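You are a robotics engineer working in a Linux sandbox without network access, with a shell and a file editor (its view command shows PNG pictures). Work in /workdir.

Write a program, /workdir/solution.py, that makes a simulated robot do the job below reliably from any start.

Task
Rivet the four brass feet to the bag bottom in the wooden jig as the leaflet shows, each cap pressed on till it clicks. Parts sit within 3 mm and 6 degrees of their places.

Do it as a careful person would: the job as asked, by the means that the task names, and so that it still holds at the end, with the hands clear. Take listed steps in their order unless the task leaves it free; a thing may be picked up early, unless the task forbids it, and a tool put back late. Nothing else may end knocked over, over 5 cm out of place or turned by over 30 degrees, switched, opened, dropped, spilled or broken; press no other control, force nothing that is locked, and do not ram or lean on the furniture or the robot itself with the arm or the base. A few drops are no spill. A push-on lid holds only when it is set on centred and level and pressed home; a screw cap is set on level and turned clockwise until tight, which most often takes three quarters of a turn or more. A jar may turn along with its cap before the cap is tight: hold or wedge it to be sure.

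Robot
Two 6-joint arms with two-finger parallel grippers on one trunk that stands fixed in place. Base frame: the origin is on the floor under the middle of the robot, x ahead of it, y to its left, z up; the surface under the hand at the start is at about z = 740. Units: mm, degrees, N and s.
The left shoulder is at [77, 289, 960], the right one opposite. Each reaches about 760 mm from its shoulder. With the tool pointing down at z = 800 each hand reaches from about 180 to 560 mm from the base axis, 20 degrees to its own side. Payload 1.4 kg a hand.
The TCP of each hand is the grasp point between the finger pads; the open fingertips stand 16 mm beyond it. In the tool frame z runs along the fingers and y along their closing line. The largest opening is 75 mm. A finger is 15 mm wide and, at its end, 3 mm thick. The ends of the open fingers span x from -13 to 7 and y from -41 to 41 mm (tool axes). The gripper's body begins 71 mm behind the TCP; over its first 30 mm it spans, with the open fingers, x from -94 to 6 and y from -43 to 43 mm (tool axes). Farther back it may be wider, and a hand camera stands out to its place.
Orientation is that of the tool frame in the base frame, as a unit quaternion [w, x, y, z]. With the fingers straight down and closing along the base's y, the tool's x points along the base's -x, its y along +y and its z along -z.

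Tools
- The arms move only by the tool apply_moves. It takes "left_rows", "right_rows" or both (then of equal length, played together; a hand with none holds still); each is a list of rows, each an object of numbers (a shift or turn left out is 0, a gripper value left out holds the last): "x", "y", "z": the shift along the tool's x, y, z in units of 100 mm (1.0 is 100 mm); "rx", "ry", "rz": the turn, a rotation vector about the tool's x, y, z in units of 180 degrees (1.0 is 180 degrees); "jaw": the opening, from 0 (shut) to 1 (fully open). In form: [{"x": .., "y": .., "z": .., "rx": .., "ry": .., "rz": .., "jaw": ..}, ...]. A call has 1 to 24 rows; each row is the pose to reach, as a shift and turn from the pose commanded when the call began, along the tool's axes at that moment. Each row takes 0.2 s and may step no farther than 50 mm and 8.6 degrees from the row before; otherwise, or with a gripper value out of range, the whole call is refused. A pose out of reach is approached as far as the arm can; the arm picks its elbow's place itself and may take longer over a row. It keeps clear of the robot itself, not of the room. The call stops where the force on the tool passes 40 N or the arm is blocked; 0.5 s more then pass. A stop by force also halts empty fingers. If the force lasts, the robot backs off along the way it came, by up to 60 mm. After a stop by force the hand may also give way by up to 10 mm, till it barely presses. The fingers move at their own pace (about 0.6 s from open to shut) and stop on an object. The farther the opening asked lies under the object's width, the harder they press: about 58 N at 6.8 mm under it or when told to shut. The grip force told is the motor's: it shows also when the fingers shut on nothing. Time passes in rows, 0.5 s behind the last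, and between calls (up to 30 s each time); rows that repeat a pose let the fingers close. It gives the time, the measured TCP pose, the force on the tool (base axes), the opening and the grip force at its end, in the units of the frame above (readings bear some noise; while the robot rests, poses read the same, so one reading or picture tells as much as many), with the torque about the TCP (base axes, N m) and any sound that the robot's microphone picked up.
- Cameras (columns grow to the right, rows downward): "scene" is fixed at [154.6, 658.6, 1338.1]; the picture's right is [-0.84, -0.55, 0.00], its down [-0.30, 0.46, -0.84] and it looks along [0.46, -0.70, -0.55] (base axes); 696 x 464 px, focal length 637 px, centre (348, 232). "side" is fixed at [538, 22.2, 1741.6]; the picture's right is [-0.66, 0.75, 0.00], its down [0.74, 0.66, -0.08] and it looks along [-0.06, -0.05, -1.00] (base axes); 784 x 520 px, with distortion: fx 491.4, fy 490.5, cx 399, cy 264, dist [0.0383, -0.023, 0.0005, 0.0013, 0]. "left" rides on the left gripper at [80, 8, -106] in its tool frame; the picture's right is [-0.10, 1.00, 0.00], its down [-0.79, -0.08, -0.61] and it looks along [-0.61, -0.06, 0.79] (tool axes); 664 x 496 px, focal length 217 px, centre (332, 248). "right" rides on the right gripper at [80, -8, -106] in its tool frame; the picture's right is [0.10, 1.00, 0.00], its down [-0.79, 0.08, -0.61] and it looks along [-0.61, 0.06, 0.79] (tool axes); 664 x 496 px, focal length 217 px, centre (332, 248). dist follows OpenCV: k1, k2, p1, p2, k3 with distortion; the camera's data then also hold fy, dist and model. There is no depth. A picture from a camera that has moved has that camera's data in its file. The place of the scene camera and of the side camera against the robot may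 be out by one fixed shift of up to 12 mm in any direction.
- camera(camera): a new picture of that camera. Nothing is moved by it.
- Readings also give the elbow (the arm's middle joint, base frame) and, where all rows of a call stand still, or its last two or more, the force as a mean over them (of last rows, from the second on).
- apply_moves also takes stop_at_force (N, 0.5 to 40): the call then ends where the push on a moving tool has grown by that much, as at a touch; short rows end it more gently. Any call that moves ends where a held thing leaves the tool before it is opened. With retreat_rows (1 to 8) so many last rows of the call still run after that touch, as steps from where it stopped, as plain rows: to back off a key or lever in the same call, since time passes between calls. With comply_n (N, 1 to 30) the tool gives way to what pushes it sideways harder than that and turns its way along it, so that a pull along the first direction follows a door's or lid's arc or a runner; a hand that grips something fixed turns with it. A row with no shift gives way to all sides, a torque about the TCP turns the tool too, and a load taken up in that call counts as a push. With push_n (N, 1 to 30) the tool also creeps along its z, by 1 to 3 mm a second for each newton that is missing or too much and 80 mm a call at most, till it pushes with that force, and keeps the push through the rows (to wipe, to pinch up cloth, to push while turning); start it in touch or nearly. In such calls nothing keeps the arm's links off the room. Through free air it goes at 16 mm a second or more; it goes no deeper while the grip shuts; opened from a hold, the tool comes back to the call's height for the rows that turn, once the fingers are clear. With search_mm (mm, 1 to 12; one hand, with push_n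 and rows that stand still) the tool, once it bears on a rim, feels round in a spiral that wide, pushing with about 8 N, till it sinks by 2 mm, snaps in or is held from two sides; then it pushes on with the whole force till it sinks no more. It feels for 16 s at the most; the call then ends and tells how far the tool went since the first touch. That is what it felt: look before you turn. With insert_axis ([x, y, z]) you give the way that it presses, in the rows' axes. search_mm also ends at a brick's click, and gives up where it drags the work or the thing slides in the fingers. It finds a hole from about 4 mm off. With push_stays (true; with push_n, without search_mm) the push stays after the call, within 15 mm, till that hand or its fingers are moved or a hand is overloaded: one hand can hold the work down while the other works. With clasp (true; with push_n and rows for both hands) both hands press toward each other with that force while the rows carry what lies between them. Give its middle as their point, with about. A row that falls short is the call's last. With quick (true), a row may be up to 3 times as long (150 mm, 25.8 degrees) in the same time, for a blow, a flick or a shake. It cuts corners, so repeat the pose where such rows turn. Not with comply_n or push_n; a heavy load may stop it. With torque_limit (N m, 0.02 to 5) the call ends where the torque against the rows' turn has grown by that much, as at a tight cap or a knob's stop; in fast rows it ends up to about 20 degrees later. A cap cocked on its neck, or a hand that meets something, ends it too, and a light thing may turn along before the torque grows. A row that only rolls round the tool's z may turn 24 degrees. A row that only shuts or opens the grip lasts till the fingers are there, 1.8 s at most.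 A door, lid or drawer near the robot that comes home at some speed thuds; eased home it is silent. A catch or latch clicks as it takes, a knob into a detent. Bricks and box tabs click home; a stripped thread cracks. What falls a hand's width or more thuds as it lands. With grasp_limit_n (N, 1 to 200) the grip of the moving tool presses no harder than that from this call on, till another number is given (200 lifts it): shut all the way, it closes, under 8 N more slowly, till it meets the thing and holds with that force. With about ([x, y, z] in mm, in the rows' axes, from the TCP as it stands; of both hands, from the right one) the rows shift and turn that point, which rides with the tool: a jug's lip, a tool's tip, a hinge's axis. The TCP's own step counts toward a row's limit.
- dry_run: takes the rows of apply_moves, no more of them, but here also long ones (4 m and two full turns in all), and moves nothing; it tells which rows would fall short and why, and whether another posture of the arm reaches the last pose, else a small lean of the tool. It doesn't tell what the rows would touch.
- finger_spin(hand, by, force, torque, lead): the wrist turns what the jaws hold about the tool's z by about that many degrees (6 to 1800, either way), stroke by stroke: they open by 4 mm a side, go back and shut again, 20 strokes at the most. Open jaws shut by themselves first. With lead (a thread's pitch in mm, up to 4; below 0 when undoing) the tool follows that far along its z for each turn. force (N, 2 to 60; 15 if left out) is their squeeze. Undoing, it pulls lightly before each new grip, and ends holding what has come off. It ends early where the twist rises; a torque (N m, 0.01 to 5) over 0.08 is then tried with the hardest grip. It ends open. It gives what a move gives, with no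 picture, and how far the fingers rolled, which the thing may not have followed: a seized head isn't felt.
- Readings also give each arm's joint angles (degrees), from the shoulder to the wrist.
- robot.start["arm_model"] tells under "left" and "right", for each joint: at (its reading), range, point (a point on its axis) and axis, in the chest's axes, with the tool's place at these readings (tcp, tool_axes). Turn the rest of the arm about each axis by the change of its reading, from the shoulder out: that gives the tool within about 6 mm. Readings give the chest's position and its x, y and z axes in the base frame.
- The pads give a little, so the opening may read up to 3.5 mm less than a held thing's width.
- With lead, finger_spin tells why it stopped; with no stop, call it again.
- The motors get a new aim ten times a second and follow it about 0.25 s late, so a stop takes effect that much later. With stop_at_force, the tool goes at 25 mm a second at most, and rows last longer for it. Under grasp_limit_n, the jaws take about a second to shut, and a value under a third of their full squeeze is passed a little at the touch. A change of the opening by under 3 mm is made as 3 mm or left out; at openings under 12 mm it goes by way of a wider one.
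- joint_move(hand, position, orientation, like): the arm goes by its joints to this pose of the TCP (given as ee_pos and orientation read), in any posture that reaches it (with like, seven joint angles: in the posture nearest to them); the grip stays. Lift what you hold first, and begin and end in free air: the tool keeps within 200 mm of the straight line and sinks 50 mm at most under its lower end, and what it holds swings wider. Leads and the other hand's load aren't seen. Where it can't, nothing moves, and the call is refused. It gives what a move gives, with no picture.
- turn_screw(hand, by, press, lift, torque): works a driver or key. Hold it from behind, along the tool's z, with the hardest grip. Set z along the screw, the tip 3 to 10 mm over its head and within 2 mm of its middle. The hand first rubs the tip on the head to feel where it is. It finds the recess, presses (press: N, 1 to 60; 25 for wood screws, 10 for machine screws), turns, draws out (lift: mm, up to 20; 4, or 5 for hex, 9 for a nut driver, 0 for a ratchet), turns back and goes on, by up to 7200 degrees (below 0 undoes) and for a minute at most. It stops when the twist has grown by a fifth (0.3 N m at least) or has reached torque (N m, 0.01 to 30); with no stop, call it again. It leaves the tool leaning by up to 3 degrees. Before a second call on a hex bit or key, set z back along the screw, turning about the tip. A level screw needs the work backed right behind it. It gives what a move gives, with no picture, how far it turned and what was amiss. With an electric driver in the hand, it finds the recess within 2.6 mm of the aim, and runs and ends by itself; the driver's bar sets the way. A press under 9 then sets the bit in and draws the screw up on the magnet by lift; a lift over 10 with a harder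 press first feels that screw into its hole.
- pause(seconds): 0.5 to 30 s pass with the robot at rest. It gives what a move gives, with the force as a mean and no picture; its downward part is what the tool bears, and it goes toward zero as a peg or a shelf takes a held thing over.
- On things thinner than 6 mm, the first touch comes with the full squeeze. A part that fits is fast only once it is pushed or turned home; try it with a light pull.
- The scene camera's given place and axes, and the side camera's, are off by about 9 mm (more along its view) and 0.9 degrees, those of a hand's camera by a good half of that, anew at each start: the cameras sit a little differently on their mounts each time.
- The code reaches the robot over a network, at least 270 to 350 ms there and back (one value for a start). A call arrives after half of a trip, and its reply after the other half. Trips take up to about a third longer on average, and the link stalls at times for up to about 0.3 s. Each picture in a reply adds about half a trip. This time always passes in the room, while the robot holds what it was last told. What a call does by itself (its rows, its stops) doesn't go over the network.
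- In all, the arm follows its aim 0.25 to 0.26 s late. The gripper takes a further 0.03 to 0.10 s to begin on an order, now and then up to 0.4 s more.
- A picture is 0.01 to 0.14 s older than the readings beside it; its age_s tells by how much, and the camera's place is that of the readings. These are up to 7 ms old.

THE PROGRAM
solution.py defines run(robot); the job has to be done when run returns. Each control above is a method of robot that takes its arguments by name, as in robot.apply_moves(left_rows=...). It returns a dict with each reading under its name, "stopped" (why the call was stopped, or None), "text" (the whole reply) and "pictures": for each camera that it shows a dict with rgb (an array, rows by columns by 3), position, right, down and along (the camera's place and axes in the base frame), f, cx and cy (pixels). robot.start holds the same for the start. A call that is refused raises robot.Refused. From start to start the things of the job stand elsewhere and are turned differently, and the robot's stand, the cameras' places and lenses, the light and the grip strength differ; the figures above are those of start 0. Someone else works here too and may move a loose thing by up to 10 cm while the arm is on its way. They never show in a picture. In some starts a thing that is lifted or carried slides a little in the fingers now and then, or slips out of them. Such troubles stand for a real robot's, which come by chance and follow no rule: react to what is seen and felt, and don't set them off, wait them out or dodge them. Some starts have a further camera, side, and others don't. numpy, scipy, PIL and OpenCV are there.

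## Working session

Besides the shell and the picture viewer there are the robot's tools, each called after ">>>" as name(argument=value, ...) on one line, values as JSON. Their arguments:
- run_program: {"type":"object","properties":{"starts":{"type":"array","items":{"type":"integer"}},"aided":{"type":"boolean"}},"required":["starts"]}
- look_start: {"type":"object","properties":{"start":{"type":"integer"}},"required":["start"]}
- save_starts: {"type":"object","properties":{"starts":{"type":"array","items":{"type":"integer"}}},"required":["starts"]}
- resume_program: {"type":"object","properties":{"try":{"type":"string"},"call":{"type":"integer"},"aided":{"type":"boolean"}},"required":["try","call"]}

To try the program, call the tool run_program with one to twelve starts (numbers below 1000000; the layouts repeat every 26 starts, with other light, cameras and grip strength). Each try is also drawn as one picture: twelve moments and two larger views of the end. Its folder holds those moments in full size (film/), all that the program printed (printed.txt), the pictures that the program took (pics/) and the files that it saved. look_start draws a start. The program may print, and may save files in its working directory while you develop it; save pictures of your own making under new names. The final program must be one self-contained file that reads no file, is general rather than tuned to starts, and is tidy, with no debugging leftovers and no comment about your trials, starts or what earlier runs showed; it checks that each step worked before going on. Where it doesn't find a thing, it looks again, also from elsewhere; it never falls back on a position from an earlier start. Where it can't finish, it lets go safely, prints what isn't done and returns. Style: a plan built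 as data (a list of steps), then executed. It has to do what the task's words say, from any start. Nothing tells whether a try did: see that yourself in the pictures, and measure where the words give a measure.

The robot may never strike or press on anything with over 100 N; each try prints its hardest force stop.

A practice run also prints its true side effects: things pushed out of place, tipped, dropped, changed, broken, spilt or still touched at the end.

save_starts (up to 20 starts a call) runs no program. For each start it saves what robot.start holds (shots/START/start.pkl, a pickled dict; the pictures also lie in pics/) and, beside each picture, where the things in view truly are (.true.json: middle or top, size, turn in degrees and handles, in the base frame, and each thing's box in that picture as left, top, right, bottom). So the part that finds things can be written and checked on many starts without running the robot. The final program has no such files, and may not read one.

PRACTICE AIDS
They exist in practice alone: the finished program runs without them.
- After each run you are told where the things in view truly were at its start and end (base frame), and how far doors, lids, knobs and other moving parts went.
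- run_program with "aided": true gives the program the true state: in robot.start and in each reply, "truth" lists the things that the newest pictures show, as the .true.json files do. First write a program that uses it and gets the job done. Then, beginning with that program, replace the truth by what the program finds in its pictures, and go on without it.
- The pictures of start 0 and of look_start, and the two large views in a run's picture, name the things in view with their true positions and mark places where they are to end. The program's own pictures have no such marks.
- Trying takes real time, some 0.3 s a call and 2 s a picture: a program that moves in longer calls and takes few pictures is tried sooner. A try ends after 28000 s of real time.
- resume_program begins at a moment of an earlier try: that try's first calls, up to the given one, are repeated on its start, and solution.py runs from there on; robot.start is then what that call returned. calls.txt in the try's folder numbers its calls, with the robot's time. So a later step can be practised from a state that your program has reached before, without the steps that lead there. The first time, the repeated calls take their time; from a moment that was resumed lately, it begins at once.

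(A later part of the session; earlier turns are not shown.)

```bash
cd /workdir; cat src/job.py src/holds.py
```

```text
class Job:
    """The steps of the job.  Each raises Trouble unless it has seen that it worked, and may be begun again."""

    def __init__(self, robot):
        self.arms = [Arm(robot, hand) for hand in SIDE]
        self.bench = Bench()
        self.missed_at, self.clicks_before = None, 0

    def turn_to(self, arm):
        """Gets the other arm out of this one's way."""
        for other in self.arms:
            if other is not arm:
                park(other, self.bench.things)

    def nearest_arm(self, point):
        return min(self.arms, key=lambda arm: np.linalg.norm(point - arm_base(arm.hand)) + 0.1 * np.linalg.norm(point - arm.tool.p))

    def tour(self, arm, stops):
        """Views from this arm; each stop is a target, a distance, a swing and a lean."""
        self.turn_to(arm)
        return [view for stop in stops for view in look_at(self.bench, arm, *stop)]

    def look_round(self, point):
        """Views of a point and what lies round it."""
        return self.tour(self.nearest_arm(point), [((*point[:2], REST_Z), *stop) for stop in ((290, 0, 10), (210, 45, 15), (210, -45, 15), (220, 0, 35))])

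    def look_all_over(self):
        return [view for arm in self.arms for view in self.tour(
            arm, [((x, y * SIDE[arm.hand], TABLE_Z), 260, 0, lean) for x, lean in ((330, 0), (490, 10), (660, 30)) for y in (50, 210, 370)])]

    def find_jig(self):
        bench = self.bench
        for arm in self.arms:
            for y, distance, swing in ((30, 340, 0), (-40, 300, 30), (60, 380, -30)):
                near = np.array([480.0, y * SIDE[arm.hand], REST_Z])
                for view in self.tour(arm, [(near, distance, swing, 15)]):
                    bench.find_jig(view, near)
                    if bench.jig:
                        return bench.anchor(arm, view)
        raise Trouble("the jig is not to be seen")

    def survey(self):
        """Calibrates each arm on the jig and finds everything else."""
        bench, views, jig = self.bench, [], self.bench.jig.pose.p
        for arm in self.arms:
            side = SIDE[arm.hand]
            own = self.tour(arm, [(jig, 330, 0, 15), (jig, 270, 45, 5), (jig, 270, -45, 25), ((620, 260 * side, TABLE_Z), 300, 0, 25),
                                  ((340, 260 * side, TABLE_Z), 300, 0, 0), ((330, 0, TABLE_Z), 260, 0, 0),
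                                  (jig + (130, 0, 0), 230, 0, 30), (jig, 190, 20, 20)])
            bench.calibrate(arm, own)
            views += own
        for _ in range(2):
            bench.find_plates(views)
            if bench.rest:
                bench.find_scenery(views)
                bench.find_parts(views)
            if len(bench.feet + bench.caps) == 2 * len(HOLES):
                return
            views += self.look_all_over()
        if not bench.rest:
            raise Trouble("the red panel and the stiffener are not to be seen")

    def seek(self, kind):
        """Looks for the parts of a kind that are missing: first where one was last seen, then all over."""
        parts, views = self.bench.parts(kind), []
        for more_views, least in ((lambda: [] if self.missed_at is None else self.look_round(self.missed_at), 0.3), (self.look_all_over, 0.15)):
            views += more_views() if len(parts) < len(HOLES) else []
            while views and len(parts) < len(HOLES) and (part := self.bench.find_stray(views, kind, self.missed_at, least)):
                parts.append(part)

    def standing(self, kind):
        """The parts of a kind that stand; finds those that are missing and stands up those that lie."""
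        parts = self.bench.parts(kind)
        for _ in range(9):
            self.seek(kind)
            fallen = next((part for part in parts if not part.upright), None)
            if not fallen:
                break
            self.stage(fallen, self.seat_of(kind))
            self.forget(fallen)
        return [part for part in parts if part.upright]

    def forget(self, part):
        self.bench.parts(type(part)).remove(part)
        self.missed_at = part.pose.p

    def seat_of(self, kind, hole=None):
        return self.bench.jig.pose @ Pose(UP * kind.seat_height + (0.0 if hole is None else HOLES[hole]))

    def carry(self, thing, hold, seat, entry=0.0):
        """Takes a thing to a seat, or back again where it doesn't go in."""
        bench, arm = self.bench, hold.arm
        if not arm:
            raise Trouble(f"neither hand can take the {thing.name}")
        self.turn_to(arm)
        take(bench, thing, hold)
        origin = thing.pose
        lift(bench, arm)
        try:
            seat = put(bench, arm, seat, entry)
        except Trouble as trouble:
            if not isinstance(trouble, Lost):
                put(bench, arm, origin)
                let_go(arm)
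            raise
        let_go(arm)
        thing.pose = seat

    def stage(self, part, seat):
        """Sets a part down, as upright as the grip allows, at a free place from which it goes easily to its seat."""
        bench = self.bench
        hold = best_hold(self.arms, part, None, bench.things)
        if not hold.arm:
            raise Lost(part, "can't be taken as it seems to lie")
        tilt = 0.0 if part.upright else tilt_left(part, hold.grip)
        tilted = rot([0, 1, 0], tilt)
        stance = Pose(-UP * (part.hull @ tilted[2]).min(), tilted)
        others = [thing for thing in bench.things if thing is not part]
        spots = [flat_pose(x, y, TABLE_Z) for x in range(300, 581, 20) for y in range(-320, 321, 20)]
        spots = [spot for spot in spots if min(thing.distance(spot.p + 6.0 * UP) for thing in others) > 40.0 and bench.in_work_area(spot.p)]
        spots.sort(key=lambda spot: np.linalg.norm(spot.p - seat.p + (70.0, 0.0, 0.0)) + 0.3 * np.linalg.norm(spot.p - part.pose.p))
        for most, stride in ((3.5, 1), (12.0, 3), (math.inf, 5)):
            for spot in spots[::stride]:
                cost, turned = best_turn(hold.arm, part, spot @ stance, hold.grip, part.jaws(hold.grip).release, others, 2.0)
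                if cost < 3.0 and best_hold(self.arms, type(part)(spot if abs(tilt) < SELF_RIGHTING else turned), seat if part.upright else None, others, most).arm:
                    return self.carry(part, hold, turned)
        raise Trouble(f"there is no free place for the {part.name}")

    def fetch(self, parts, seat):
        """Takes the handiest of these parts to a seat; gives the part and the arm."""
        def handiest(goal, most):
            return min(((part, best_hold(self.arms, part, goal, self.bench.things, most)) for part in parts), key=lambda option: option[1].cost)

        part, hold = handiest(seat, 4.5)
        if not hold.arm:
            part = handiest(None, math.inf)[0]
            self.stage(part, seat)
            hold = best_hold(self.arms, part, seat, self.bench.things)
        self.carry(part, hold, seat, part.entry)
        return part, hold.arm

    def confirm(self, arm, thing, seat):
        inspect(self.bench, arm, thing)
        if not sits_at(thing, seat):
            raise Lost(thing)

    def seat_part(self, kind, hole):
        """Sees to it that a part sits at a hole, and gives the part."""
        seat, parts = self.seat_of(kind, hole), self.standing(kind)
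        part = next((part for part in parts if sits_at(part, seat)), None)
        if not part:
            loose = [part for part in parts if not any(sits_at(part, self.seat_of(kind, other)) for other in range(len(HOLES)))]
            if not loose:
                raise Trouble(f"a {kind.name} is missing")
            part, arm = self.fetch([part for part in loose if np.linalg.norm(part.pose.p - seat.p) < 24.0] or loose, seat)
            self.confirm(arm, part, seat)
        part.pose = seat
        return part

    def rivet(self, hole):
        """Pushes a cap onto a post and, unless it has clicked by then, presses it till it does."""
        cap = self.seat_part(Cap, hole)
        if self.clicks() == self.clicks_before:
            hold = best_press(self.arms, cap, self.bench.things)
            if not hold.arm:
                raise Trouble("neither hand can press the cap")
            self.turn_to(hold.arm)
            press_home(self.bench, hold)
            if self.clicks() == self.clicks_before:
                self.confirm(hold.arm, cap, cap.pose)
                raise Trouble("the cap did not click")
        self.clicks_before = self.clicks()

    def clicks(self):
        return sum(arm.clicks for arm in self.arms)

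    def lay_flat(self, plate):
        """Pinches a plate that lies aslant by its raised edge and lets it down on the rest; tells whether a hand can."""
        bench, far_edge = self.bench, Pose((0.0, plate.width / 2, 0.0))
        for tilt in (25.0, 35.0, 45.0):
            shelf = bench.rest.shelf @ far_edge @ Pose(R=rot([1, 0, 0], -tilt)) @ far_edge.inv()
            hold = best_hold(self.arms, plate, shelf, bench.things, 12.0, ways=face_grips)
            if hold.arm:
                self.carry(plate, hold, shelf)
                self.look_for(plate)
                return True
        return False

    def bring_nearer(self, plate, seat):
        """Slides the rest, or perches the plate on the posts, so that a hand can take it by its middle."""
        bench = self.bench
        perch = bench.jig.pose @ PERCH
        relay = best_hold(self.arms, plate, perch, bench.things, fall=10.0)
        if bench.rest.carries(plate):
            slides = Slides(bench.rest, bench.things)
            found = slides.best_for(self.arms, plate, seat, min(relay.cost - 1.0, 14.0))
            if found:
                self.turn_to(found[1].arm)
                return slide(bench, slides, *found)
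        if plate.tilt > 10.0 and relay.cost > 8.0 and self.lay_flat(plate):
            return
        caps = [cap for cap in bench.caps if cap.pose.p[0] > bench.jig.pose.p[0] and bench.rest.distance(cap.pose.p) < 220.0]
        if caps and not relay.arm:
            return self.stage(min(caps, key=lambda cap: bench.rest.distance(cap.pose.p)), self.seat_of(Cap))
        self.carry(plate, relay, perch)

    def check_feet(self):
        """Sees that all feet stand in their pockets, after standing there again those that were knocked out."""
        bench = self.bench
        feet = [self.seat_part(Foot, hole) for hole in range(len(HOLES))]
        for pair in (feet[0::2], feet[1::2]):
            middle = (pair[0].pose.p + pair[1].pose.p) / 2
            arm = self.nearest_arm(middle)
            self.turn_to(arm)
            views = from_two_sides(bench, arm, middle)
            for foot in pair:
                seat = foot.pose
                if not (measure(bench, views, foot) and sits_at(foot, seat)):
                    raise Lost(foot)
                foot.pose = seat

    def lay_panel(self):
        bench, panel = self.bench, self.bench.panel
        in_the_way = bench.jig.distance(panel.pose(panel.hull)).min() < 25.0
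        if in_the_way and len(bench.feet) < len(HOLES):
            self.carry(panel, best_hold(self.arms, panel, bench.rest.shelf, bench.things, fall=12.0), bench.rest.shelf)
            in_the_way = False
        if not in_the_way:
            self.check_feet()
        self.lay_plate(panel)

    def lay_stiffener(self):
        self.lay_plate(self.bench.stiffener)

    def lay_plate(self, plate):
        seat = self.seat_of(plate)
        for _ in range(0 if sits_at(plate, seat) else 5):
            hold = best_hold(self.arms, plate, seat, self.bench.things, 6.0)
            if hold.arm:
                self.carry(plate, hold, seat, plate.entry)
                self.confirm(hold.arm, plate, seat)
                break
            self.bring_nearer(plate, seat)
        if not sits_at(plate, seat):
            raise Trouble(f"the {plate.name} is out of reach")
        plate.pose = min((seat.moved(turn=UP * turn) for turn in plate.turns), key=lambda pose: np.abs(pose.offset_to(plate.pose)).sum())
        self.clicks_before = self.clicks()

    def return_rest(self):
        bench, rest = self.bench, self.bench.rest

        def astray():
            return np.linalg.norm(rest.home.offset_to(rest.pose)[[0, 1, 5]] * (1.0, 1.0, 1.7)) > 25.0

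        if astray():
            slides = Slides(rest, bench.things)
            way = slides.way(slides.cell(rest.home, np.isfinite(slides.lengths)))
            hold = slides.best_drag(self.arms, way)
            if hold.arm and len(way) > 1:
                self.turn_to(hold.arm)
                slide(bench, slides, way, hold)
        if astray():
            raise Trouble("the rest is not back in its place")

    def check_work(self):
        """Looks at the finished bottom from both hands."""
        bench = self.bench
        for arm in self.arms:
            self.turn_to(arm)
            inspect(bench, arm, bench.stiffener)
            if sits_at(bench.stiffener, self.seat_of(Stiffener)):
                return
        raise Trouble("the bottom does not lie flat in the jig")

    def withdraw(self):
        for arm in sorted(self.arms, key=lambda arm: abs(arm.tool.p[1])):
            park(arm, self.bench.things, RESTING)

    def recover(self, trouble):
        """Frees the hands, and looks for what was lost."""
        bench = self.bench
        lost = [trouble.thing] if isinstance(trouble, Lost) else []
        for arm in self.arms:
            if arm.load and arm.load not in lost:
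                lost.append(arm.load)
                arm.lower_to_touch()
            if arm.load:
                let_go(arm)
            if arm.tool.p[2] < TABLE_Z + 130.0:
                rise(arm, 20.0)
        for arm in self.arms:
            arm.regain_aim()
        for thing in lost:
            if isinstance(thing, Part):
                self.forget(thing)
                bench.blanks.append(thing.pose.p)
            else:
                self.look_for(thing)

    def look_for(self, thing):
        """Finds a plate or the rest again, and looks what else has been shifted with it."""
        bench, views = self.bench, self.look_round(thing.pose.p)
        if not bench.find_again(views, thing):
            views = self.look_all_over()
            bench.find_again(best_views(views, thing.pose.p, [], 4), thing)
        for other in (bench.rest, bench.panel, bench.stiffener):
            if other is not thing and (other is bench.rest or bench.rest.carries(other)):
                refit(bench, views, other, 21.0)
        if thing is bench.panel:
            for foot in [foot for foot in bench.feet if is_gone(bench, views, foot)]:
                self.forget(foot)


Step = namedtuple("Step", "goal action arguments vital", defaults=((), True))
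PLAN = [
    Step("find the jig", Job.find_jig),
    Step("find the parts", Job.survey),
    *(Step(f"stand foot {hole + 1} in its pocket", Job.seat_part, (Foot, hole)) for hole in range(len(HOLES))),
    Step("lay the red panel on the feet", Job.lay_panel),
    Step("lay the stiffener on the panel", Job.lay_stiffener),
    Step("put the panel rest back", Job.return_rest, vital=False),
    *(Step(f"press cap {hole + 1} on till it clicks", Job.rivet, (hole,), vital=False) for hole in range(len(HOLES))),
    Step("see that the bottom lies flat in the jig", Job.check_work, vital=False),
    Step("take the hands clear", Job.withdraw),
]
TRIES = 8


def attempt(job, step, troubles):
    """Tries a step, recovering after each trouble; tells whether it got done."""
    for arm in job.arms:
        arm.balks.clear()
    for _ in range(TRIES):
        try:
            step.action(job, *step.arguments)
            return True
        except troubles as trouble:
            print(f"{step.goal}: {trouble}")
            try:
                job.recover(trouble)
            except troubles as further:
                print(f"recovering: {further}")
    return False


def run(robot):
    job, troubles, undone = Job(robot), (Trouble, robot.Refused), []
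    for step in PLAN:
        blocked = step is not PLAN[-1] and any(earlier.vital for earlier in undone)
        if blocked or not attempt(job, step, troubles):
            undone.append(step)
    print("Not done: " + "; ".join(step.goal for step in undone) if undone else "All four feet are riveted.")
Hold = namedtuple("Hold", "cost arm grip pose")
TIP_CORNERS = np.array([(FINGER_FRONT, 0.0, FINGER_TIP), (FINGER_BACK[0], 0.0, FINGER_TIP)])
PAD_MIDDLE = np.array([1.0, 0.0, 14.0])
NARROW, SELF_RIGHTING = 7.0, 31.0


def pinch(height, R, along=0.0):
    """The grip on a thing whose upright axis runs between the pads, the fingertips' ends at a height on it."""
    p = np.array([along, 0.0, 0.0]) - R @ PAD_MIDDLE
    p[2] = height - (TIP_CORNERS @ R.T)[:, 2].min()
    return Pose(p, R).inv()


def tilt_left(part, grip):
    """The least tilt at which a part can be set down from a grip: so small that it rights itself, or else one at which it rests."""
    lean = math.degrees(math.atan2(grip.R[2, 0], -grip.R[2, 2]))
    left = lean - np.clip(lean, -25.0, 40.0)
    return left if abs(left) < SELF_RIGHTING else math.copysign(min([tilt for tilt in part.resting_tilts if tilt > abs(left) - 4.0], default=180.0), lean)


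def grips(thing):
    """The ways to hold a thing, as its pose in the tool frame, each with how awkward it is."""
    if isinstance(thing, Part) and not thing.upright:
        ways = [(shallowness, Pose(point) @ Pose(UP * waist, tool_axes(0.0, lean)).inv()) for waist, leans in thing.waists for lean in leans
                for shallowness, point in ((0.0, PAD_MIDDLE - UP), (40.0, PAD_MIDDLE + 1.3 * UP))]
        ends = Pose(PAD_MIDDLE - 3.0 * UP, rot([1, 0, 0], 90.0) @ rot(UP, 90.0)) @ Pose(-UP * thing.height / 2)
        return [(shallowness + (tilt_left(thing, grip) / 15.0) ** 2, grip) for shallowness, grip in ways] + [(39.0, ends)]
    if isinstance(thing, Part):
        return [((lean / 20.0) ** 2, pinch(thing.pinch_height, tool_axes(0.0, lean))) for lean in range(0, 51, 5)]
    if isinstance(thing, Rest):
        return [((lean / 25.0) ** 2 + 0.1 * (depth + 10.0) + abs(along + 45.0) / 50.0, pinch(depth, tool_axes(90.0, lean)) @ Pose((rail, -along, 0.0)))
                for lean in range(0, 46, 5) for rail in (-45.0, 45.0)
                for along, depth in ((-62.0, -10.0), (-45.0, -10.0), (-28.0, -10.0), (-3.0, -6.0), (0.0, -6.0), (3.0, -6.0))]
    end = thing.slabs[0].half[0] - 18.0
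    return [(((lean + 10.0) / 25.0) ** 2 + min((roll / 4.0) ** 2, abs(roll) / 1.5) + 2.5 * math.sqrt(abs(along) / 40.0) + 1.5 * (4.5 - depth),
             pinch(thing.height - depth - thing.width / 2 * abs(math.sin(math.radians(roll))), tool_axes(0.0, lean, roll), along))
            for lean in range(-35, 31, 5) for roll in range(-12, 13, 3) for along in (-end, -20.0, 0.0, 20.0, end) for depth in (4.5, thing.height - 0.8)]


def face_grips(plate):
    """The ways to pinch a plate by its faces at a long edge, the fingers a little steeper than it lies."""
    return [((lean / 25.0) ** 2 + ((slant - 8.0) / 8.0) ** 2 + abs(along) / 30.0 + (10.0 - depth) / 2.0 + raised / 3.0,
             Pose(FINGER_TIP * UP) @ Pose((along, side * (depth - plate.width / 2), plate.height / 2 + raised), tool_axes(0.0, lean, side * (90.0 - slant))).inv())
            for side in (1.0, -1.0) for lean in range(-30, 31, 10) for slant in (0.0, 8.0, 16.0, 24.0)
            for along in (-30.0, 0.0, 30.0) for depth in (10.0, 7.0) for raised in (0.0, 3.0)]


def upward(tool):
    """The steepest way up that keeps to the planes of the pads."""
    return unit(UP - tool.R[2, 1] * tool.R[:, 1])


def room(tool, opening, things):
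    """How much room the gripper has to spare; it needs more the farther from the fingertips."""
    points = gripper_points(opening)
    need, points = 0.04 * np.linalg.norm(points[:, ::2] - PAD_MIDDLE[::2], axis=1), tool(points)
    return min((points[:, 2] - need).min() - TABLE_Z, gap_between(points, things, need + 1.0, 12.0))


def best_turn(arm, thing, pose, grip, opening, things, lift=0.0, spare=6.0, in_place=False):
    """Of the thing's turns, the best pose to hold it in, with its cost (infinite where there is none).

    A part that is yet to be set down turns about the upright, anything else about its own axis."""
    things = [other for other in things if other is not thing]
    axis = pose.R[:, 2] if in_place or isinstance(thing, Plate) else UP
    options = []
    for turn in thing.turns:
        turned = pose.moved(turn=axis * turn)
        q = arm.joints(turned @ grip.inv(), spare)
        if q is not None:
            options.append((arm.strain(q), turned))
    best = (math.inf, None)
    for cost, turned in sorted(options, key=lambda option: option[0]):
        if cost >= best[0]:
            break
        tool = turned @ grip.inv()
        if arm.joints(tool.moved(upward(tool) * (30.0 + thing.height))) is not None and room(tool.moved(UP * lift), opening, things) > 0.0:
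            crowding = 1.0 / (0.3 + max(room(tool.moved(UP * (lift + 5.0)), opening + 4.0, things), 0.0) / 2.0)
            eye = tool(arm.calibration.mount.p)
            hidden = 1.0 - unhidden(turned(thing.hull[::7]) + UP * 2.0, eye, things).mean()
            best = min(best, (cost + crowding + 3.0 * hidden, turned), key=lambda option: option[0])
    return best


def best_hold(arms, thing, seat, things, most=math.inf, fall=4.0, ways=grips):
    """The best way to take a thing to a seat in one go, with the thing's pose as the grip takes it; it has no arm where there is none.

    A plate may be let go so far above its seat as fall says."""
    best = Hold(most, None, None, None)
    lift = 0.0 if isinstance(thing, Part) else fall
    for awkward, grip in sorted(ways(thing), key=lambda option: option[0]):
        jaws = thing.jaws(grip)
        for arm in arms:
            if awkward < best.cost:
                cost, turned = best_turn(arm, thing, thing.pose, grip, jaws.approach, things, in_place=True)
                if turned is None and isinstance(thing, Part):
                    cost, turned = best_turn(arm, thing, thing.pose, grip, jaws.width + NARROW, things, 1.0, in_place=True)
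                    cost += 3.0
                if seat and awkward + cost < best.cost:
                    cost += best_turn(arm, thing, seat, thing.squeezed(grip), jaws.release, things, lift)[0]
                if awkward + cost < best.cost:
                    best = Hold(awkward + cost, arm, grip, turned)
    return best


def best_press(arms, cap, things):
    """The best way to stand the front edge of the shut fingertips on a cap."""
    grips = [((lean / 20.0) ** 2, Pose(TIP_CORNERS[0]) @ Pose((-1.0, 0.0, cap.height), tool_axes(0.0, lean)).inv()) for lean in range(10, 41, 5)]
    options = [(awkward, arm, grip, *best_turn(arm, cap, cap.pose, grip, 0.0, things)) for awkward, grip in grips for arm in arms]
    return min((Hold(awkward + cost, pose and arm, grip, pose) for awkward, arm, grip, cost, pose in options), key=lambda hold: hold.cost)


class Slides:
    """The ways along which the rest can be slid with its load, on a grid of shifts and turns from its home."""
    GRID = np.stack(np.meshgrid(np.arange(-160.0, 31.0, 10.0), np.arange(-240.0, 241.0, 10.0), np.arange(-60.0, 61.0, 6.0), indexing="ij"), axis=-1)
    WEIGHTS = np.array([1.0, 1.0, 2.5])
    MOVES = np.indices((3, 3, 3)).transpose(1, 2, 3, 0) - 1
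    STEPS = np.linalg.norm(MOVES * (GRID[1, 1, 1] - GRID[0, 0, 0]) * WEIGHTS, axis=3)

    def __init__(self, rest, things):
        self.rest, self.load = rest, [thing for thing in things if rest.carries(thing)]
        self.fixed = [thing for thing in things if thing is not rest and thing not in self.load]
        gaps = self.gaps(rest.hull[::2], self.fixed)
        for plate in self.load:
            gaps = np.minimum(gaps, self.gaps((rest.pose.inv() @ plate.pose)(plate.hull[::2]), self.fixed))
        self.start = self.cell(rest.pose)
        toll = np.where(gaps > min(gaps[self.start] - 1.0, 6.0), 2.0 * np.maximum(16.0 - gaps, 0.0), np.inf)
        self.lengths, before = np.full(toll.shape, np.inf), None
        self.lengths[self.start] = 0.0
        while not np.array_equal(self.lengths, before):
            before = self.lengths
            self.lengths = np.minimum(before, ndimage.grey_erosion(before, structure=-self.STEPS, mode="nearest") + toll)

    def gaps(self, points, things):
        """The least distance from these points of the rest to the things, all over the grid."""
        distances = np.min([thing.distance(MAP) for thing in things], axis=0)
        turned = [self.rest.home.moved(turn=UP * turn)(points) - MAP[0, 0] for turn in self.GRID[0, 0, :, 2]]
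        return np.stack([ndimage.map_coordinates(distances, np.moveaxis(self.GRID[:, :, :1, :2] + at[:, :2], -1, 0) / CELL, order=0).min(axis=2)
                         for at in turned], axis=2)

    def cell(self, pose, among=True):
        misfit = np.linalg.norm((self.GRID - self.rest.home.offset_to(pose)[[0, 1, 5]]) * self.WEIGHTS, axis=3)
        return np.unravel_index(np.where(among, misfit, np.inf).argmin(), misfit.shape)

    def pose(self, cell):
        x, y, turn = self.GRID[cell]
        return self.rest.home.moved((x, y, 0.0), UP * turn)

    def way(self, cell):
        """The poses from the rest's own to a cell."""
        way, lengths = [], np.pad(self.lengths, 1, constant_values=np.inf)
        while cell != self.start:
            way.append(self.pose(cell))
            around = lengths[tuple(slice(k, k + 3) for k in cell)] + np.where(self.STEPS > 0, self.STEPS, np.inf)
            cell = tuple(cell + self.MOVES.reshape(-1, 3)[around.argmin()])
        return [self.rest.pose] + way[::-1]

    def riders(self, pose):
        """The load as it lies with the rest at a pose."""
        return [type(plate)(pose @ self.rest.pose.inv() @ plate.pose) for plate in self.load]

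    def best_drag(self, arms, way):
        """The best way to hold a rail all along a way."""
        best = Hold(math.inf, None, None, None)
        for awkward, grip in sorted(grips(self.rest), key=lambda option: option[0]):
            for arm in arms if awkward < best[0] else ():
                tools = [pose @ grip.inv() for pose in way[:-1:2] + way[-1:]]
                postures = [arm.joints(tool, 4.0) for tool in tools]
                if all(q is not None for q in postures) and awkward + max(map(arm.strain, postures)) < best[0]:
                    ends = [best_turn(arm, self.rest, pose, grip, self.rest.crosswise.approach, self.fixed + self.riders(pose))[0] for pose in (way[0], way[-1])]
                    cost = awkward + max(*map(arm.strain, postures), *ends)
                    if cost < best[0] and all(room(tool, self.rest.width, self.fixed) > 2.0 for tool in tools):
                        best = Hold(cost, arm, grip, way[0])
        return best

    def best_for(self, arms, plate, seat, most):
        """The slide after which a plate on the rest goes best to its seat, if that costs under most: the way and the hold."""
        holds = [(awkward + best_turn(arm, plate, seat, grip, plate.crosswise.release, self.fixed, 4.0)[0], arm, grip.inv())
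                 for awkward, grip in sorted(grips(plate), key=lambda option: option[0]) if awkward < 2.1 for arm in arms]
        holds = sorted((hold for hold in holds if hold[0] < 4.0), key=lambda hold: hold[0])[:14:2]
        cells = {(rows[min(k, len(rows) - 1)], y, turn) for y, turn in np.ndindex(self.lengths.shape[1:]) if y % 2 == 0
                 for rows in [np.flatnonzero(np.isfinite(self.lengths[:, y, turn]))] for k in (1, 4) if len(rows)}

        def promise(cell):
            pose = self.riders(self.pose(cell))[self.load.index(plate)].pose
            postures = [(cost, arm, arm.joints(turned @ tool, 6.0)) for turned in (pose, pose.moved(turn=UP * 180.0)) for cost, arm, tool in holds
                        if np.linalg.norm((pose.p - arm_base(arm.hand))[:2]) < 680.0]
            return min([cost + arm.strain(q) for cost, arm, q in postures if q is not None], default=math.inf) + self.lengths[cell] / 120.0

        best = (most, None)
        for _, cell in sorted((promise(cell), cell) for cell in cells)[:30:2]:
            way, bother = self.way(cell), self.lengths[cell] / 120.0
            riders = self.riders(way[-1])
            cost = bother + best_hold(arms, riders[self.load.index(plate)], seat, self.fixed + riders + [Rest(way[-1])], best[0] - bother)[0]
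            if cost < best[0] - 0.5:
                drag = self.best_drag(arms, way)
                best = min(best, (cost + 0.3 * drag.cost, (way, drag)), key=lambda option: option[0])
        return best[1]
```

```bash
cd /workdir; cat src/kin.py src/vis.py src/gripper.py
```

```text
import math
from collections import namedtuple

import cv2
import numpy as np
from scipy import ndimage
from scipy.spatial.transform import Rotation

UP = np.array([0.0, 0.0, 1.0])
SIDE = {"left": 1.0, "right": -1.0}
SHOULDER_Z, SHOULDER_OUT, UPPER_ARM, FOREARM, FOREARM_BEND, WRIST = 960.0, 20.0, 264.0, 252.23, 13.76, 74.0
WRIST_TO_TCP = np.array([44.0, 0.0, 166.3])
JOINT_LOW = np.array([-148.0, -88.0, 2.0, -88.0, 2.0, -118.0])
JOINT_HIGH = np.array([173.0, 118.0, 175.0, 88.0, 178.0, 118.0])


def unit(v):
    v = np.asarray(v, float)
    return v / np.linalg.norm(v)


def from_rotvec(v):
    return cv2.Rodrigues(np.radians(np.asarray(v, float)))[0]


def rotvec(R):
    return np.degrees(Rotation.from_matrix(R).as_rotvec())


def rot(axis, degrees):
    return from_rotvec(unit(axis) * degrees)


def heading(degrees):
    return np.array([math.cos(math.radians(degrees)), math.sin(math.radians(degrees)), 0.0])


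def arm_base(hand):
    return np.array([60.0, 300.0 * SIDE[hand], SHOULDER_Z])


def arm_points(hand, q):
    """Shoulder, elbow, the two wrist points, the TCP and the tool's axes at joint angles q."""
    s = SIDE[hand]
    out = heading(-s * q[0])
    across = np.array([-out[1], out[0], 0.0])

    def link(angle):
        return math.sin(math.radians(angle)) * out + math.cos(math.radians(angle)) * UP

    shoulder = arm_base(hand) + SHOULDER_OUT * out
    elbow = shoulder + UPPER_ARM * link(q[1])
    wrist = elbow + FOREARM * link(q[1] + q[2] - FOREARM_BEND)
    along, swing = link(q[1] + q[2] + q[3]), link(q[1] + q[2] + q[3] - 90.0)
    R = rot(s * swing, q[4] - 90.0) @ np.column_stack([-swing, across, along]) @ rot(UP, -s * q[5])
    knuckle = wrist + WRIST * along
    return shoulder, elbow, wrist, knuckle, knuckle + R @ WRIST_TO_TCP, R


def forward(hand, q):
    return arm_points(hand, q)[4:]


def inverse(hand, p, R):
    """Joint angles for a TCP pose (elbow up), or None where it is out of reach."""
    s = SIDE[hand]
    v = p - R @ WRIST_TO_TCP - arm_base(hand)
    azimuth = math.degrees(math.atan2(v[1], v[0]))
    out = heading(azimuth)
    across = np.array([-out[1], out[0], 0.0])
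    z = R[:, 2]
    pitch = math.atan2(z @ out, z[2]) % (2 * math.pi)
    r = v @ out - SHOULDER_OUT - WRIST * math.sin(pitch)
    h = v[2] - WRIST * math.cos(pitch)
    c = (r * r + h * h - UPPER_ARM ** 2 - FOREARM ** 2) / (2 * UPPER_ARM * FOREARM)
    if abs(c) > 1:
        return None
    bend = math.acos(c)
    q1 = math.degrees(math.atan2(r, h) - math.atan2(FOREARM * math.sin(bend), UPPER_ARM + FOREARM * c))
    q2 = math.degrees(bend) + FOREARM_BEND
    q4 = 90.0 + s * math.degrees(math.asin(np.clip(z @ across, -1, 1)))
    swing = -math.cos(pitch) * out + math.sin(pitch) * UP
    q5 = -s * math.degrees(math.atan2(swing @ R[:, 1], -swing @ R[:, 0]))
    return np.array([-s * azimuth, q1, q2, math.degrees(pitch) - q1 - q2, q4, q5])


def tool_axes(yaw, lean=0.0, roll=0.0):
    """Tool looking along the heading yaw, its tip leant ahead by lean and to the left by roll."""
    return rot(UP, yaw) @ rot([1, 0, 0], roll) @ rot([0, 1, 0], -lean) @ np.diag([-1.0, 1.0, -1.0])
TABLE_Z = 740.0
GREY = 110.0
EDGE_NOISE = 1.6


class Pose:
    """A rigid placement: rotation R and position p."""

    def __init__(self, p=(0.0, 0.0, 0.0), R=None):
        self.p = np.array(p, float)
        self.R = np.eye(3) if R is None else np.array(R, float)

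    def __matmul__(self, other):
        return Pose(self.p + self.R @ other.p, self.R @ other.R)

    def __call__(self, points):
        return np.asarray(points, float) @ self.R.T + self.p

    def inv(self):
        return Pose(-self.R.T @ self.p, self.R.T)

    def moved(self, shift=(0.0, 0.0, 0.0), turn=None):
        """Shifted, and turned about its own origin, along the outer axes."""
        return Pose(self.p + shift, self.R if turn is None else from_rotvec(turn) @ self.R)

    def offset_to(self, other):
        return np.concatenate([other.p - self.p, rotvec(other.R @ self.R.T)])

    @property
    def yaw(self):
        return math.degrees(math.atan2(self.R[1, 0], self.R[0, 0]))


def flat_pose(x, y, z, yaw=0.0):
    return Pose((x, y, z), rot(UP, yaw))


class View:
    """A picture with its camera; its colours are scaled so that the table is a neutral grey."""

    def __init__(self, picture, pose=None):
        self.image = np.asarray(picture["rgb"], np.float32)
        self.given = Pose(picture["position"], Rotation.from_matrix(
            np.column_stack([picture["right"], picture["down"], picture["along"]])).as_matrix())
        self.pose = pose or self.given
        self.f = np.array([picture["f"], picture.get("fy", picture["f"])], float)
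        self.centre = np.array([picture["cx"] - 0.5, picture["cy"] - 0.5])
        self.dist = np.array(picture["dist"], float) if "dist" in picture else None
        self.hidden = np.zeros(self.image.shape[:2], np.uint8)
        self.slopes = {}

    def balance(self):
        xs, ys = np.meshgrid(np.arange(260.0, 700.0, 8.0), np.arange(-450.0, 330.0, 8.0))
        uv = self.project(np.column_stack([xs.ravel(), ys.ravel(), np.full(xs.size, TABLE_Z)]))
        uv = uv[self.sees(uv)]
        colours = self.sample(uv) if len(uv) > 50 else self.image.reshape(-1, 3)[::50]
        level = colours.mean(axis=1)
        colours = colours[(np.ptp(colours, axis=1) < 0.35 * level) & (level > 0.7 * np.median(level))]
        if len(colours):
            self.image = self.image * (GREY / np.median(colours, axis=0)).astype(np.float32)
        return self

    def project(self, points, pose=None):
        pose = pose or self.pose
        v = (np.asarray(points, float) - pose.p) @ pose.R
        xy = np.clip(v[..., :2] / np.maximum(v[..., 2:], 1e-3), -20, 20)
        if self.dist is not None:
            k1, k2, p1, p2, k3 = self.dist
            x, y = xy[..., 0], xy[..., 1]
            r2 = x * x + y * y
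            gain = np.where(r2 < 1.5, 1 + r2 * (k1 + r2 * (k2 + r2 * k3)), 2.0)
            xy = np.stack([x * gain + 2 * p1 * x * y + p2 * (r2 + 2 * x * x),
                           y * gain + p1 * (r2 + 2 * y * y) + 2 * p2 * x * y], axis=-1)
        return xy * self.f + self.centre

    def sees(self, uv, margin=2):
        h, w = self.hidden.shape
        u, v = np.rint(uv[..., 0]).astype(int), np.rint(uv[..., 1]).astype(int)
        inside = (u >= margin) & (u < w - margin) & (v >= margin) & (v < h - margin)
        return inside & (self.hidden[np.clip(v, 0, h - 1), np.clip(u, 0, w - 1)] == 0)

    def sample(self, uv, image=None):
        image = self.image if image is None else image
        grid = np.asarray(uv, np.float32)
        grid = grid[:, None] if grid.ndim == 2 else grid
        out = cv2.remap(image, grid[..., 0], grid[..., 1], cv2.INTER_LINEAR, borderMode=cv2.BORDER_REPLICATE)
        return out[:, 0] if np.ndim(uv) == 2 else out

    def edge_scores(self, uv, normal, tint, blur=0.8):
        """For each row of pixels, how well edges with these normals show there (0 to 1)."""
        if blur not in self.slopes:
            smooth = cv2.GaussianBlur(self.image, (0, 0), blur)
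            self.slopes[blur] = [np.ascontiguousarray(np.gradient(smooth, axis=axis)) for axis in (1, 0)]
        right, down = (self.sample(uv, slope) for slope in self.slopes[blur])
        across = right * normal[:, :1] + down * normal[:, 1:]
        along = right * normal[:, 1:] - down * normal[:, :1]
        tinted = np.sum(across * tint, axis=2) - np.abs(np.sum(along * tint, axis=2))
        plain = np.sqrt(np.mean(across ** 2, axis=2)) - np.sqrt(np.mean(along ** 2, axis=2))
        strength = np.where(tint.any(axis=1), tinted, plain) * self.sees(uv)
        return np.mean(np.tanh(np.maximum(strength * (1.0 + blur) / 9.0, -0.3)), axis=1)

    def outline_mask(self, solids, grow=2, pose=None):
        """The pixels covered by the convex hulls of these sets of points."""
        pose = pose or self.pose
        mask = np.zeros_like(self.hidden)
        for points in solids:
            points = points[(points - pose.p) @ pose.R[:, 2] > 5.0]
            if len(points) > 2:
                cv2.fillConvexPoly(mask, cv2.convexHull(np.rint(self.project(points, pose)).astype(np.int32)), 1)
        return cv2.dilate(mask, np.ones((2 * grow + 1,) * 2, np.uint8)) if grow else mask


class Edges:
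    """Points on a thing's edges in its own frame, each with a neighbour along the edge and a point on the thing's side of it.

    tint weighs red, green and blue so that the thing stands out; a zero tint takes any contrast."""

    def __init__(self, points, along, inward, tint):
        self.points = np.asarray(points, float).reshape(-1, 3)
        self.along = np.broadcast_to(np.asarray(along, float), self.points.shape)
        self.inward = np.broadcast_to(np.asarray(inward, float), self.points.shape)
        self.tint = np.broadcast_to(np.asarray(tint, float), self.points.shape)

    def __len__(self):
        return len(self.points)

    def __getitem__(self, keep):
        return Edges(self.points[keep], self.along[keep], self.inward[keep], self.tint[keep])

    def __add__(self, other):
        return Edges(*(np.vstack([getattr(self, k), getattr(other, k)]) for k in ("points", "along", "inward", "tint")))

    def placed(self, pose):
        return Edges(pose(self.points), self.along @ pose.R.T, self.inward @ pose.R.T, self.tint)

    def in_picture(self, view):
        """Pixels of the points, and unit normals that point into the thing."""
        uv = view.project(self.points)
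        along = view.project(self.points + 0.1 * self.along) - uv
        normal = along[:, ::-1] * [-1.0, 1.0] / np.maximum(np.linalg.norm(along, axis=1, keepdims=True), 1e-9)
        side = np.sum(normal * (view.project(self.points + 0.1 * self.inward) - uv), axis=1, keepdims=True)
        return uv, normal * np.where(side < 0, -1.0, 1.0)


def edge_strength(view, uv, normal, tint, steps):
    """The contrast across each edge at these pixel offsets along its normal."""
    lines = uv[:, None] + steps[None, :, None] * normal[:, None]
    sideways = normal[:, None, ::-1] * [-0.8, 0.8]
    change = sum(view.sample(lines + 0.7 * normal[:, None] + k * sideways)
                 - view.sample(lines - 0.7 * normal[:, None] + k * sideways) for k in (-1, 0, 1)) / 3
    tinted = np.einsum("nkc,nc->nk", change, tint)
    return np.where(tint.any(axis=1, keepdims=True), tinted, np.sqrt(np.mean(change ** 2, axis=2)))


def match_edges(view, edges, reach, floor=3.0):
    """For each edge point: pixel, normal, offset to the picture's edge and a weight (0 where there is none)."""
    uv, normal = edges.in_picture(view)
    steps = np.arange(-reach - 0.5, reach + 0.51, 0.5)
    strength = edge_strength(view, uv, normal, edges.tint, steps)
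    middle = strength[:, 1:-1]
    peaks = np.where((middle >= strength[:, :-2]) & (middle > strength[:, 2:]), middle, 0.0)
    best = np.argmax(peaks * np.exp(-0.5 * (steps[1:-1] / reach) ** 2), axis=1)
    rows = np.arange(len(uv))
    before, top, after = (strength[rows, best + k] for k in range(3))
    offset = steps[best + 1] + 0.25 * (before - after) / np.minimum(before - 2 * top + after, -1e-6)
    weight = np.clip((peaks[rows, best] - floor) / (2 * floor), 0.0, 1.0)
    return uv, normal, np.where(weight > 0, offset, 0.0), weight


def fit_edges(sights, sigma, reaches, start=None):
    """Adjusts parameters (prior: zero, with spread sigma) till modelled edges lie on the pictures' edges.

    sights(x) gives a list of (view, edges, pixels): the visible edges for the parameters x, and a
    function that gives their pixels for parameters near x.  Returns the parameters, their
    covariance and the share of edge points that were met."""
    sigma = np.asarray(sigma, float)
    root = np.diag(1 / sigma) if sigma.ndim == 1 else np.linalg.cholesky(np.linalg.inv(sigma)).T
    n = len(root)
    x = np.zeros(n) if start is None else np.array(start, float)
    information, share = root.T @ root, 0.0
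    for reach in reaches:
        slopes, offsets, weights = [], [], []
        for view, edges, pixels in sights(x):
            if len(edges):
                uv, normal, offset, weight = match_edges(view, edges, reach)
                slopes.append(np.column_stack([np.sum((pixels(x + 0.01 * e) - uv) * normal, axis=1) / 0.01 for e in np.eye(n)]))
                offsets.append(offset)
                weights.append(weight)
        if not slopes:
            return x, np.linalg.inv(root.T @ root), 0.0
        J, offset, weight = np.vstack(slopes), np.concatenate(offsets), np.concatenate(weights)
        step = np.zeros(n)
        for scale in np.geomspace(reach, max(0.5, reach / 5), 6):
            w = weight / (1 + ((offset - J @ step) / scale) ** 2) ** 2 / EDGE_NOISE ** 2
            information = J.T @ (J * w[:, None]) + root.T @ root
            step = np.linalg.solve(information, J.T @ (w * offset) - root.T @ root @ x)
        x = x + step
        share = float(np.mean((weight > 0) & (np.abs(offset - J @ step) < 1.0)))
    return x, np.linalg.inv(information), share


def ring(radius, count, centre=(0.0, 0.0, 0.0)):
    """Points of a level circle, and its outward normals."""
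    a = np.linspace(0, 2 * np.pi, count, endpoint=False)
    out = np.column_stack([np.cos(a), np.sin(a), np.zeros(count)])
    return centre + radius * out, out


def rounded_outline(length, width, radius, step=3.0):
    """Points round a level rectangle with rounded corners, and its outward normals."""
    a, b = length / 2 - radius, width / 2 - radius
    points, normals = [], []
    for s in (1.0, -1.0):
        for x in np.linspace(-a, a, int(2 * a / step)):
            points.append((x, s * width / 2, 0.0))
            normals.append((0.0, s, 0.0))
        for y in np.linspace(-b, b, int(3 * b / step)):
            points.append((s * length / 2, y, 0.0))
            normals.append((s, 0.0, 0.0))
    for out in (heading(angle) for angle in range(15, 360, 30)):
        points.append(np.sign(out) * [a, b, 0.0] + radius * out)
        normals.append(out)
    return np.array(points), np.array(normals)


def level_edges(points, inward, tint):
    return Edges(points, np.cross(UP, inward), inward, tint)
FULL_OPENING = 75.0
FINGER_FRONT, FINGER_TIP = 6.2, 16.0
FINGER_Z = np.array([16.0, 13.5, 8.0, 0.0, -9.0, -16.0, -24.0, -32.0, -42.0, -62.0])
FINGER_THICK = np.array([2.8, 3.4, 4.6, 6.1, 7.7, 10.4, 13.7, 17.1, 21.3, 22.0])
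FINGER_BACK = np.array([-5.0, -8.0, -13.6, -21.4, -29.2, -35.4, -42.4, -49.1, -58.5, -80.0])


def finger_profile(z, values):
    return np.interp(-np.asarray(z, float), -FINGER_Z, values)


def box_points(low, high, step):
    ticks = [np.linspace(a, b, 2 + int((b - a) / step)) for a, b in zip(low, high)]
    points = np.stack(np.meshgrid(*ticks), axis=-1).reshape(-1, 3)
    return points[np.any((points == low) | (points == high), axis=1)]


def finger_points():
    """Points on a finger whose pad lies in the plane y = 0."""
    points = []
    for z in np.concatenate([np.arange(16.0, -20.0, -3.0), np.arange(-20.0, -63.0, -6.0)]):
        back, thick = finger_profile(z, FINGER_BACK), finger_profile(z, FINGER_THICK)
        for share in np.linspace(0.0, 1.0, int(min((FINGER_FRONT - back) / 3.0, 8.0)) + 1):
            x = FINGER_FRONT + share * (back - FINGER_FRONT)
            points += [(x, 0.0, z), (x, thick + share * (3.0 - thick) * 0.7, z)]
        points += [(FINGER_FRONT, y, z) for y in np.arange(4.0, thick - 2.0, 4.0)]
    return np.array(points)


FINGER = finger_points()
HEEL = box_points((-100.0, 0.0, -72.0), (FINGER_FRONT, 22.0, -62.0), 12.0)
PALM = box_points((-94.0, -43.0, -101.0), (6.0, 43.0, -71.0), 12.0)
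RACK = box_points((-10.0, -38.0, -71.0), (6.0, 38.0, -54.0), 12.0)
MOTOR = np.vstack([ring(33.0, 16, (-44.0, 0.0, z))[0] for z in (-101.0, -130.0, -160.0, -200.0)])
CAMERA_BOOM = np.vstack([np.array([92.0, 0.0, -122.0]) + box_points((-1.0,) * 3, (1.0,) * 3, 1.0) @ rot([0, 1, 0], 38.0) * 13.0,
                         np.linspace((0.0, 0.0, -140.0), (80.0, 0.0, -120.0), 8)])


def gripper_solids(opening):
    """The gripper as convex sets of points in the tool frame."""
    apart = np.array([0.0, opening / 2, 0.0])
    moving = (FINGER[FINGER[:, 2] >= -11.0], FINGER[FINGER[:, 2] <= -11.0], HEEL)
    return [(part + apart) * (1.0, side, 1.0) for part in moving for side in (1.0, -1.0)] + [RACK, PALM, MOTOR]


def gripper_points(opening):
    return np.vstack(gripper_solids(opening) + [CAMERA_BOOM])


def finger_edges(opening):
    """The fingers' outline as the hand's camera sees it."""
    def front(z):
        return np.column_stack([np.full(len(z), 6.0), opening / 2 + finger_profile(z, FINGER_THICK), z])

    def back(z):
        return np.column_stack([finger_profile(z, FINGER_BACK), opening / 2 + np.interp(-z, (-11, 0, 32), (0.23, 0.66, 2.42)), z])

    edges = Edges([(6.4, opening / 2 + y, FINGER_TIP) for y in (0.8, 1.0, 1.2)], (0, 1, 0), -UP, DARK)
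    for line, z, inward in ((front, np.linspace(13, -41, 36), -1.0), (back, np.linspace(10, -31, 20), 1.0)):
        edges = edges + Edges(line(z), line(z - 0.3) - line(z + 0.3), (0.0, inward, 0.0), DARK)
    return edges + edges.placed(Pose(R=np.diag([1.0, -1.0, 1.0])))


def fit_mount(picture, given, opening):
    """Where the camera sits on the gripper, from the open fingers in its picture: pose, covariance and share of edges met."""
    view, edges = View(picture), finger_edges(opening)
    view.image = 60.0 * np.log(view.image + 15.0)

    def sights(x):
        view.pose = given.moved(x[:3], x[3:])
        return [(view, edges, lambda y: view.project(edges.points, given.moved(y[:3], y[3:])))]

    fits = []
    for depth in (-16.0, -8.0, 0.0, 8.0, 16.0):
        view.pose = given.moved(depth * given.R[:, 2])
        shifts = grid(16.0, 0.6, given.R.T[:2])
        scores = view.edge_scores(view.project(edges.points + shifts[:, None]), edges.in_picture(view)[1], edges.tint)
        start = np.concatenate([depth * given.R[:, 2] - shifts[scores.argmax()], np.zeros(3)])
        fits.append(fit_edges(sights, (5.0, 5.0, 5.0, 0.4, 0.4, 0.4), (6, 4, 3, 2), start))
    x, covariance, share = max(fits, key=lambda fit: fit[2])
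    return given.moved(x[:3], x[3:]), covariance, share
```

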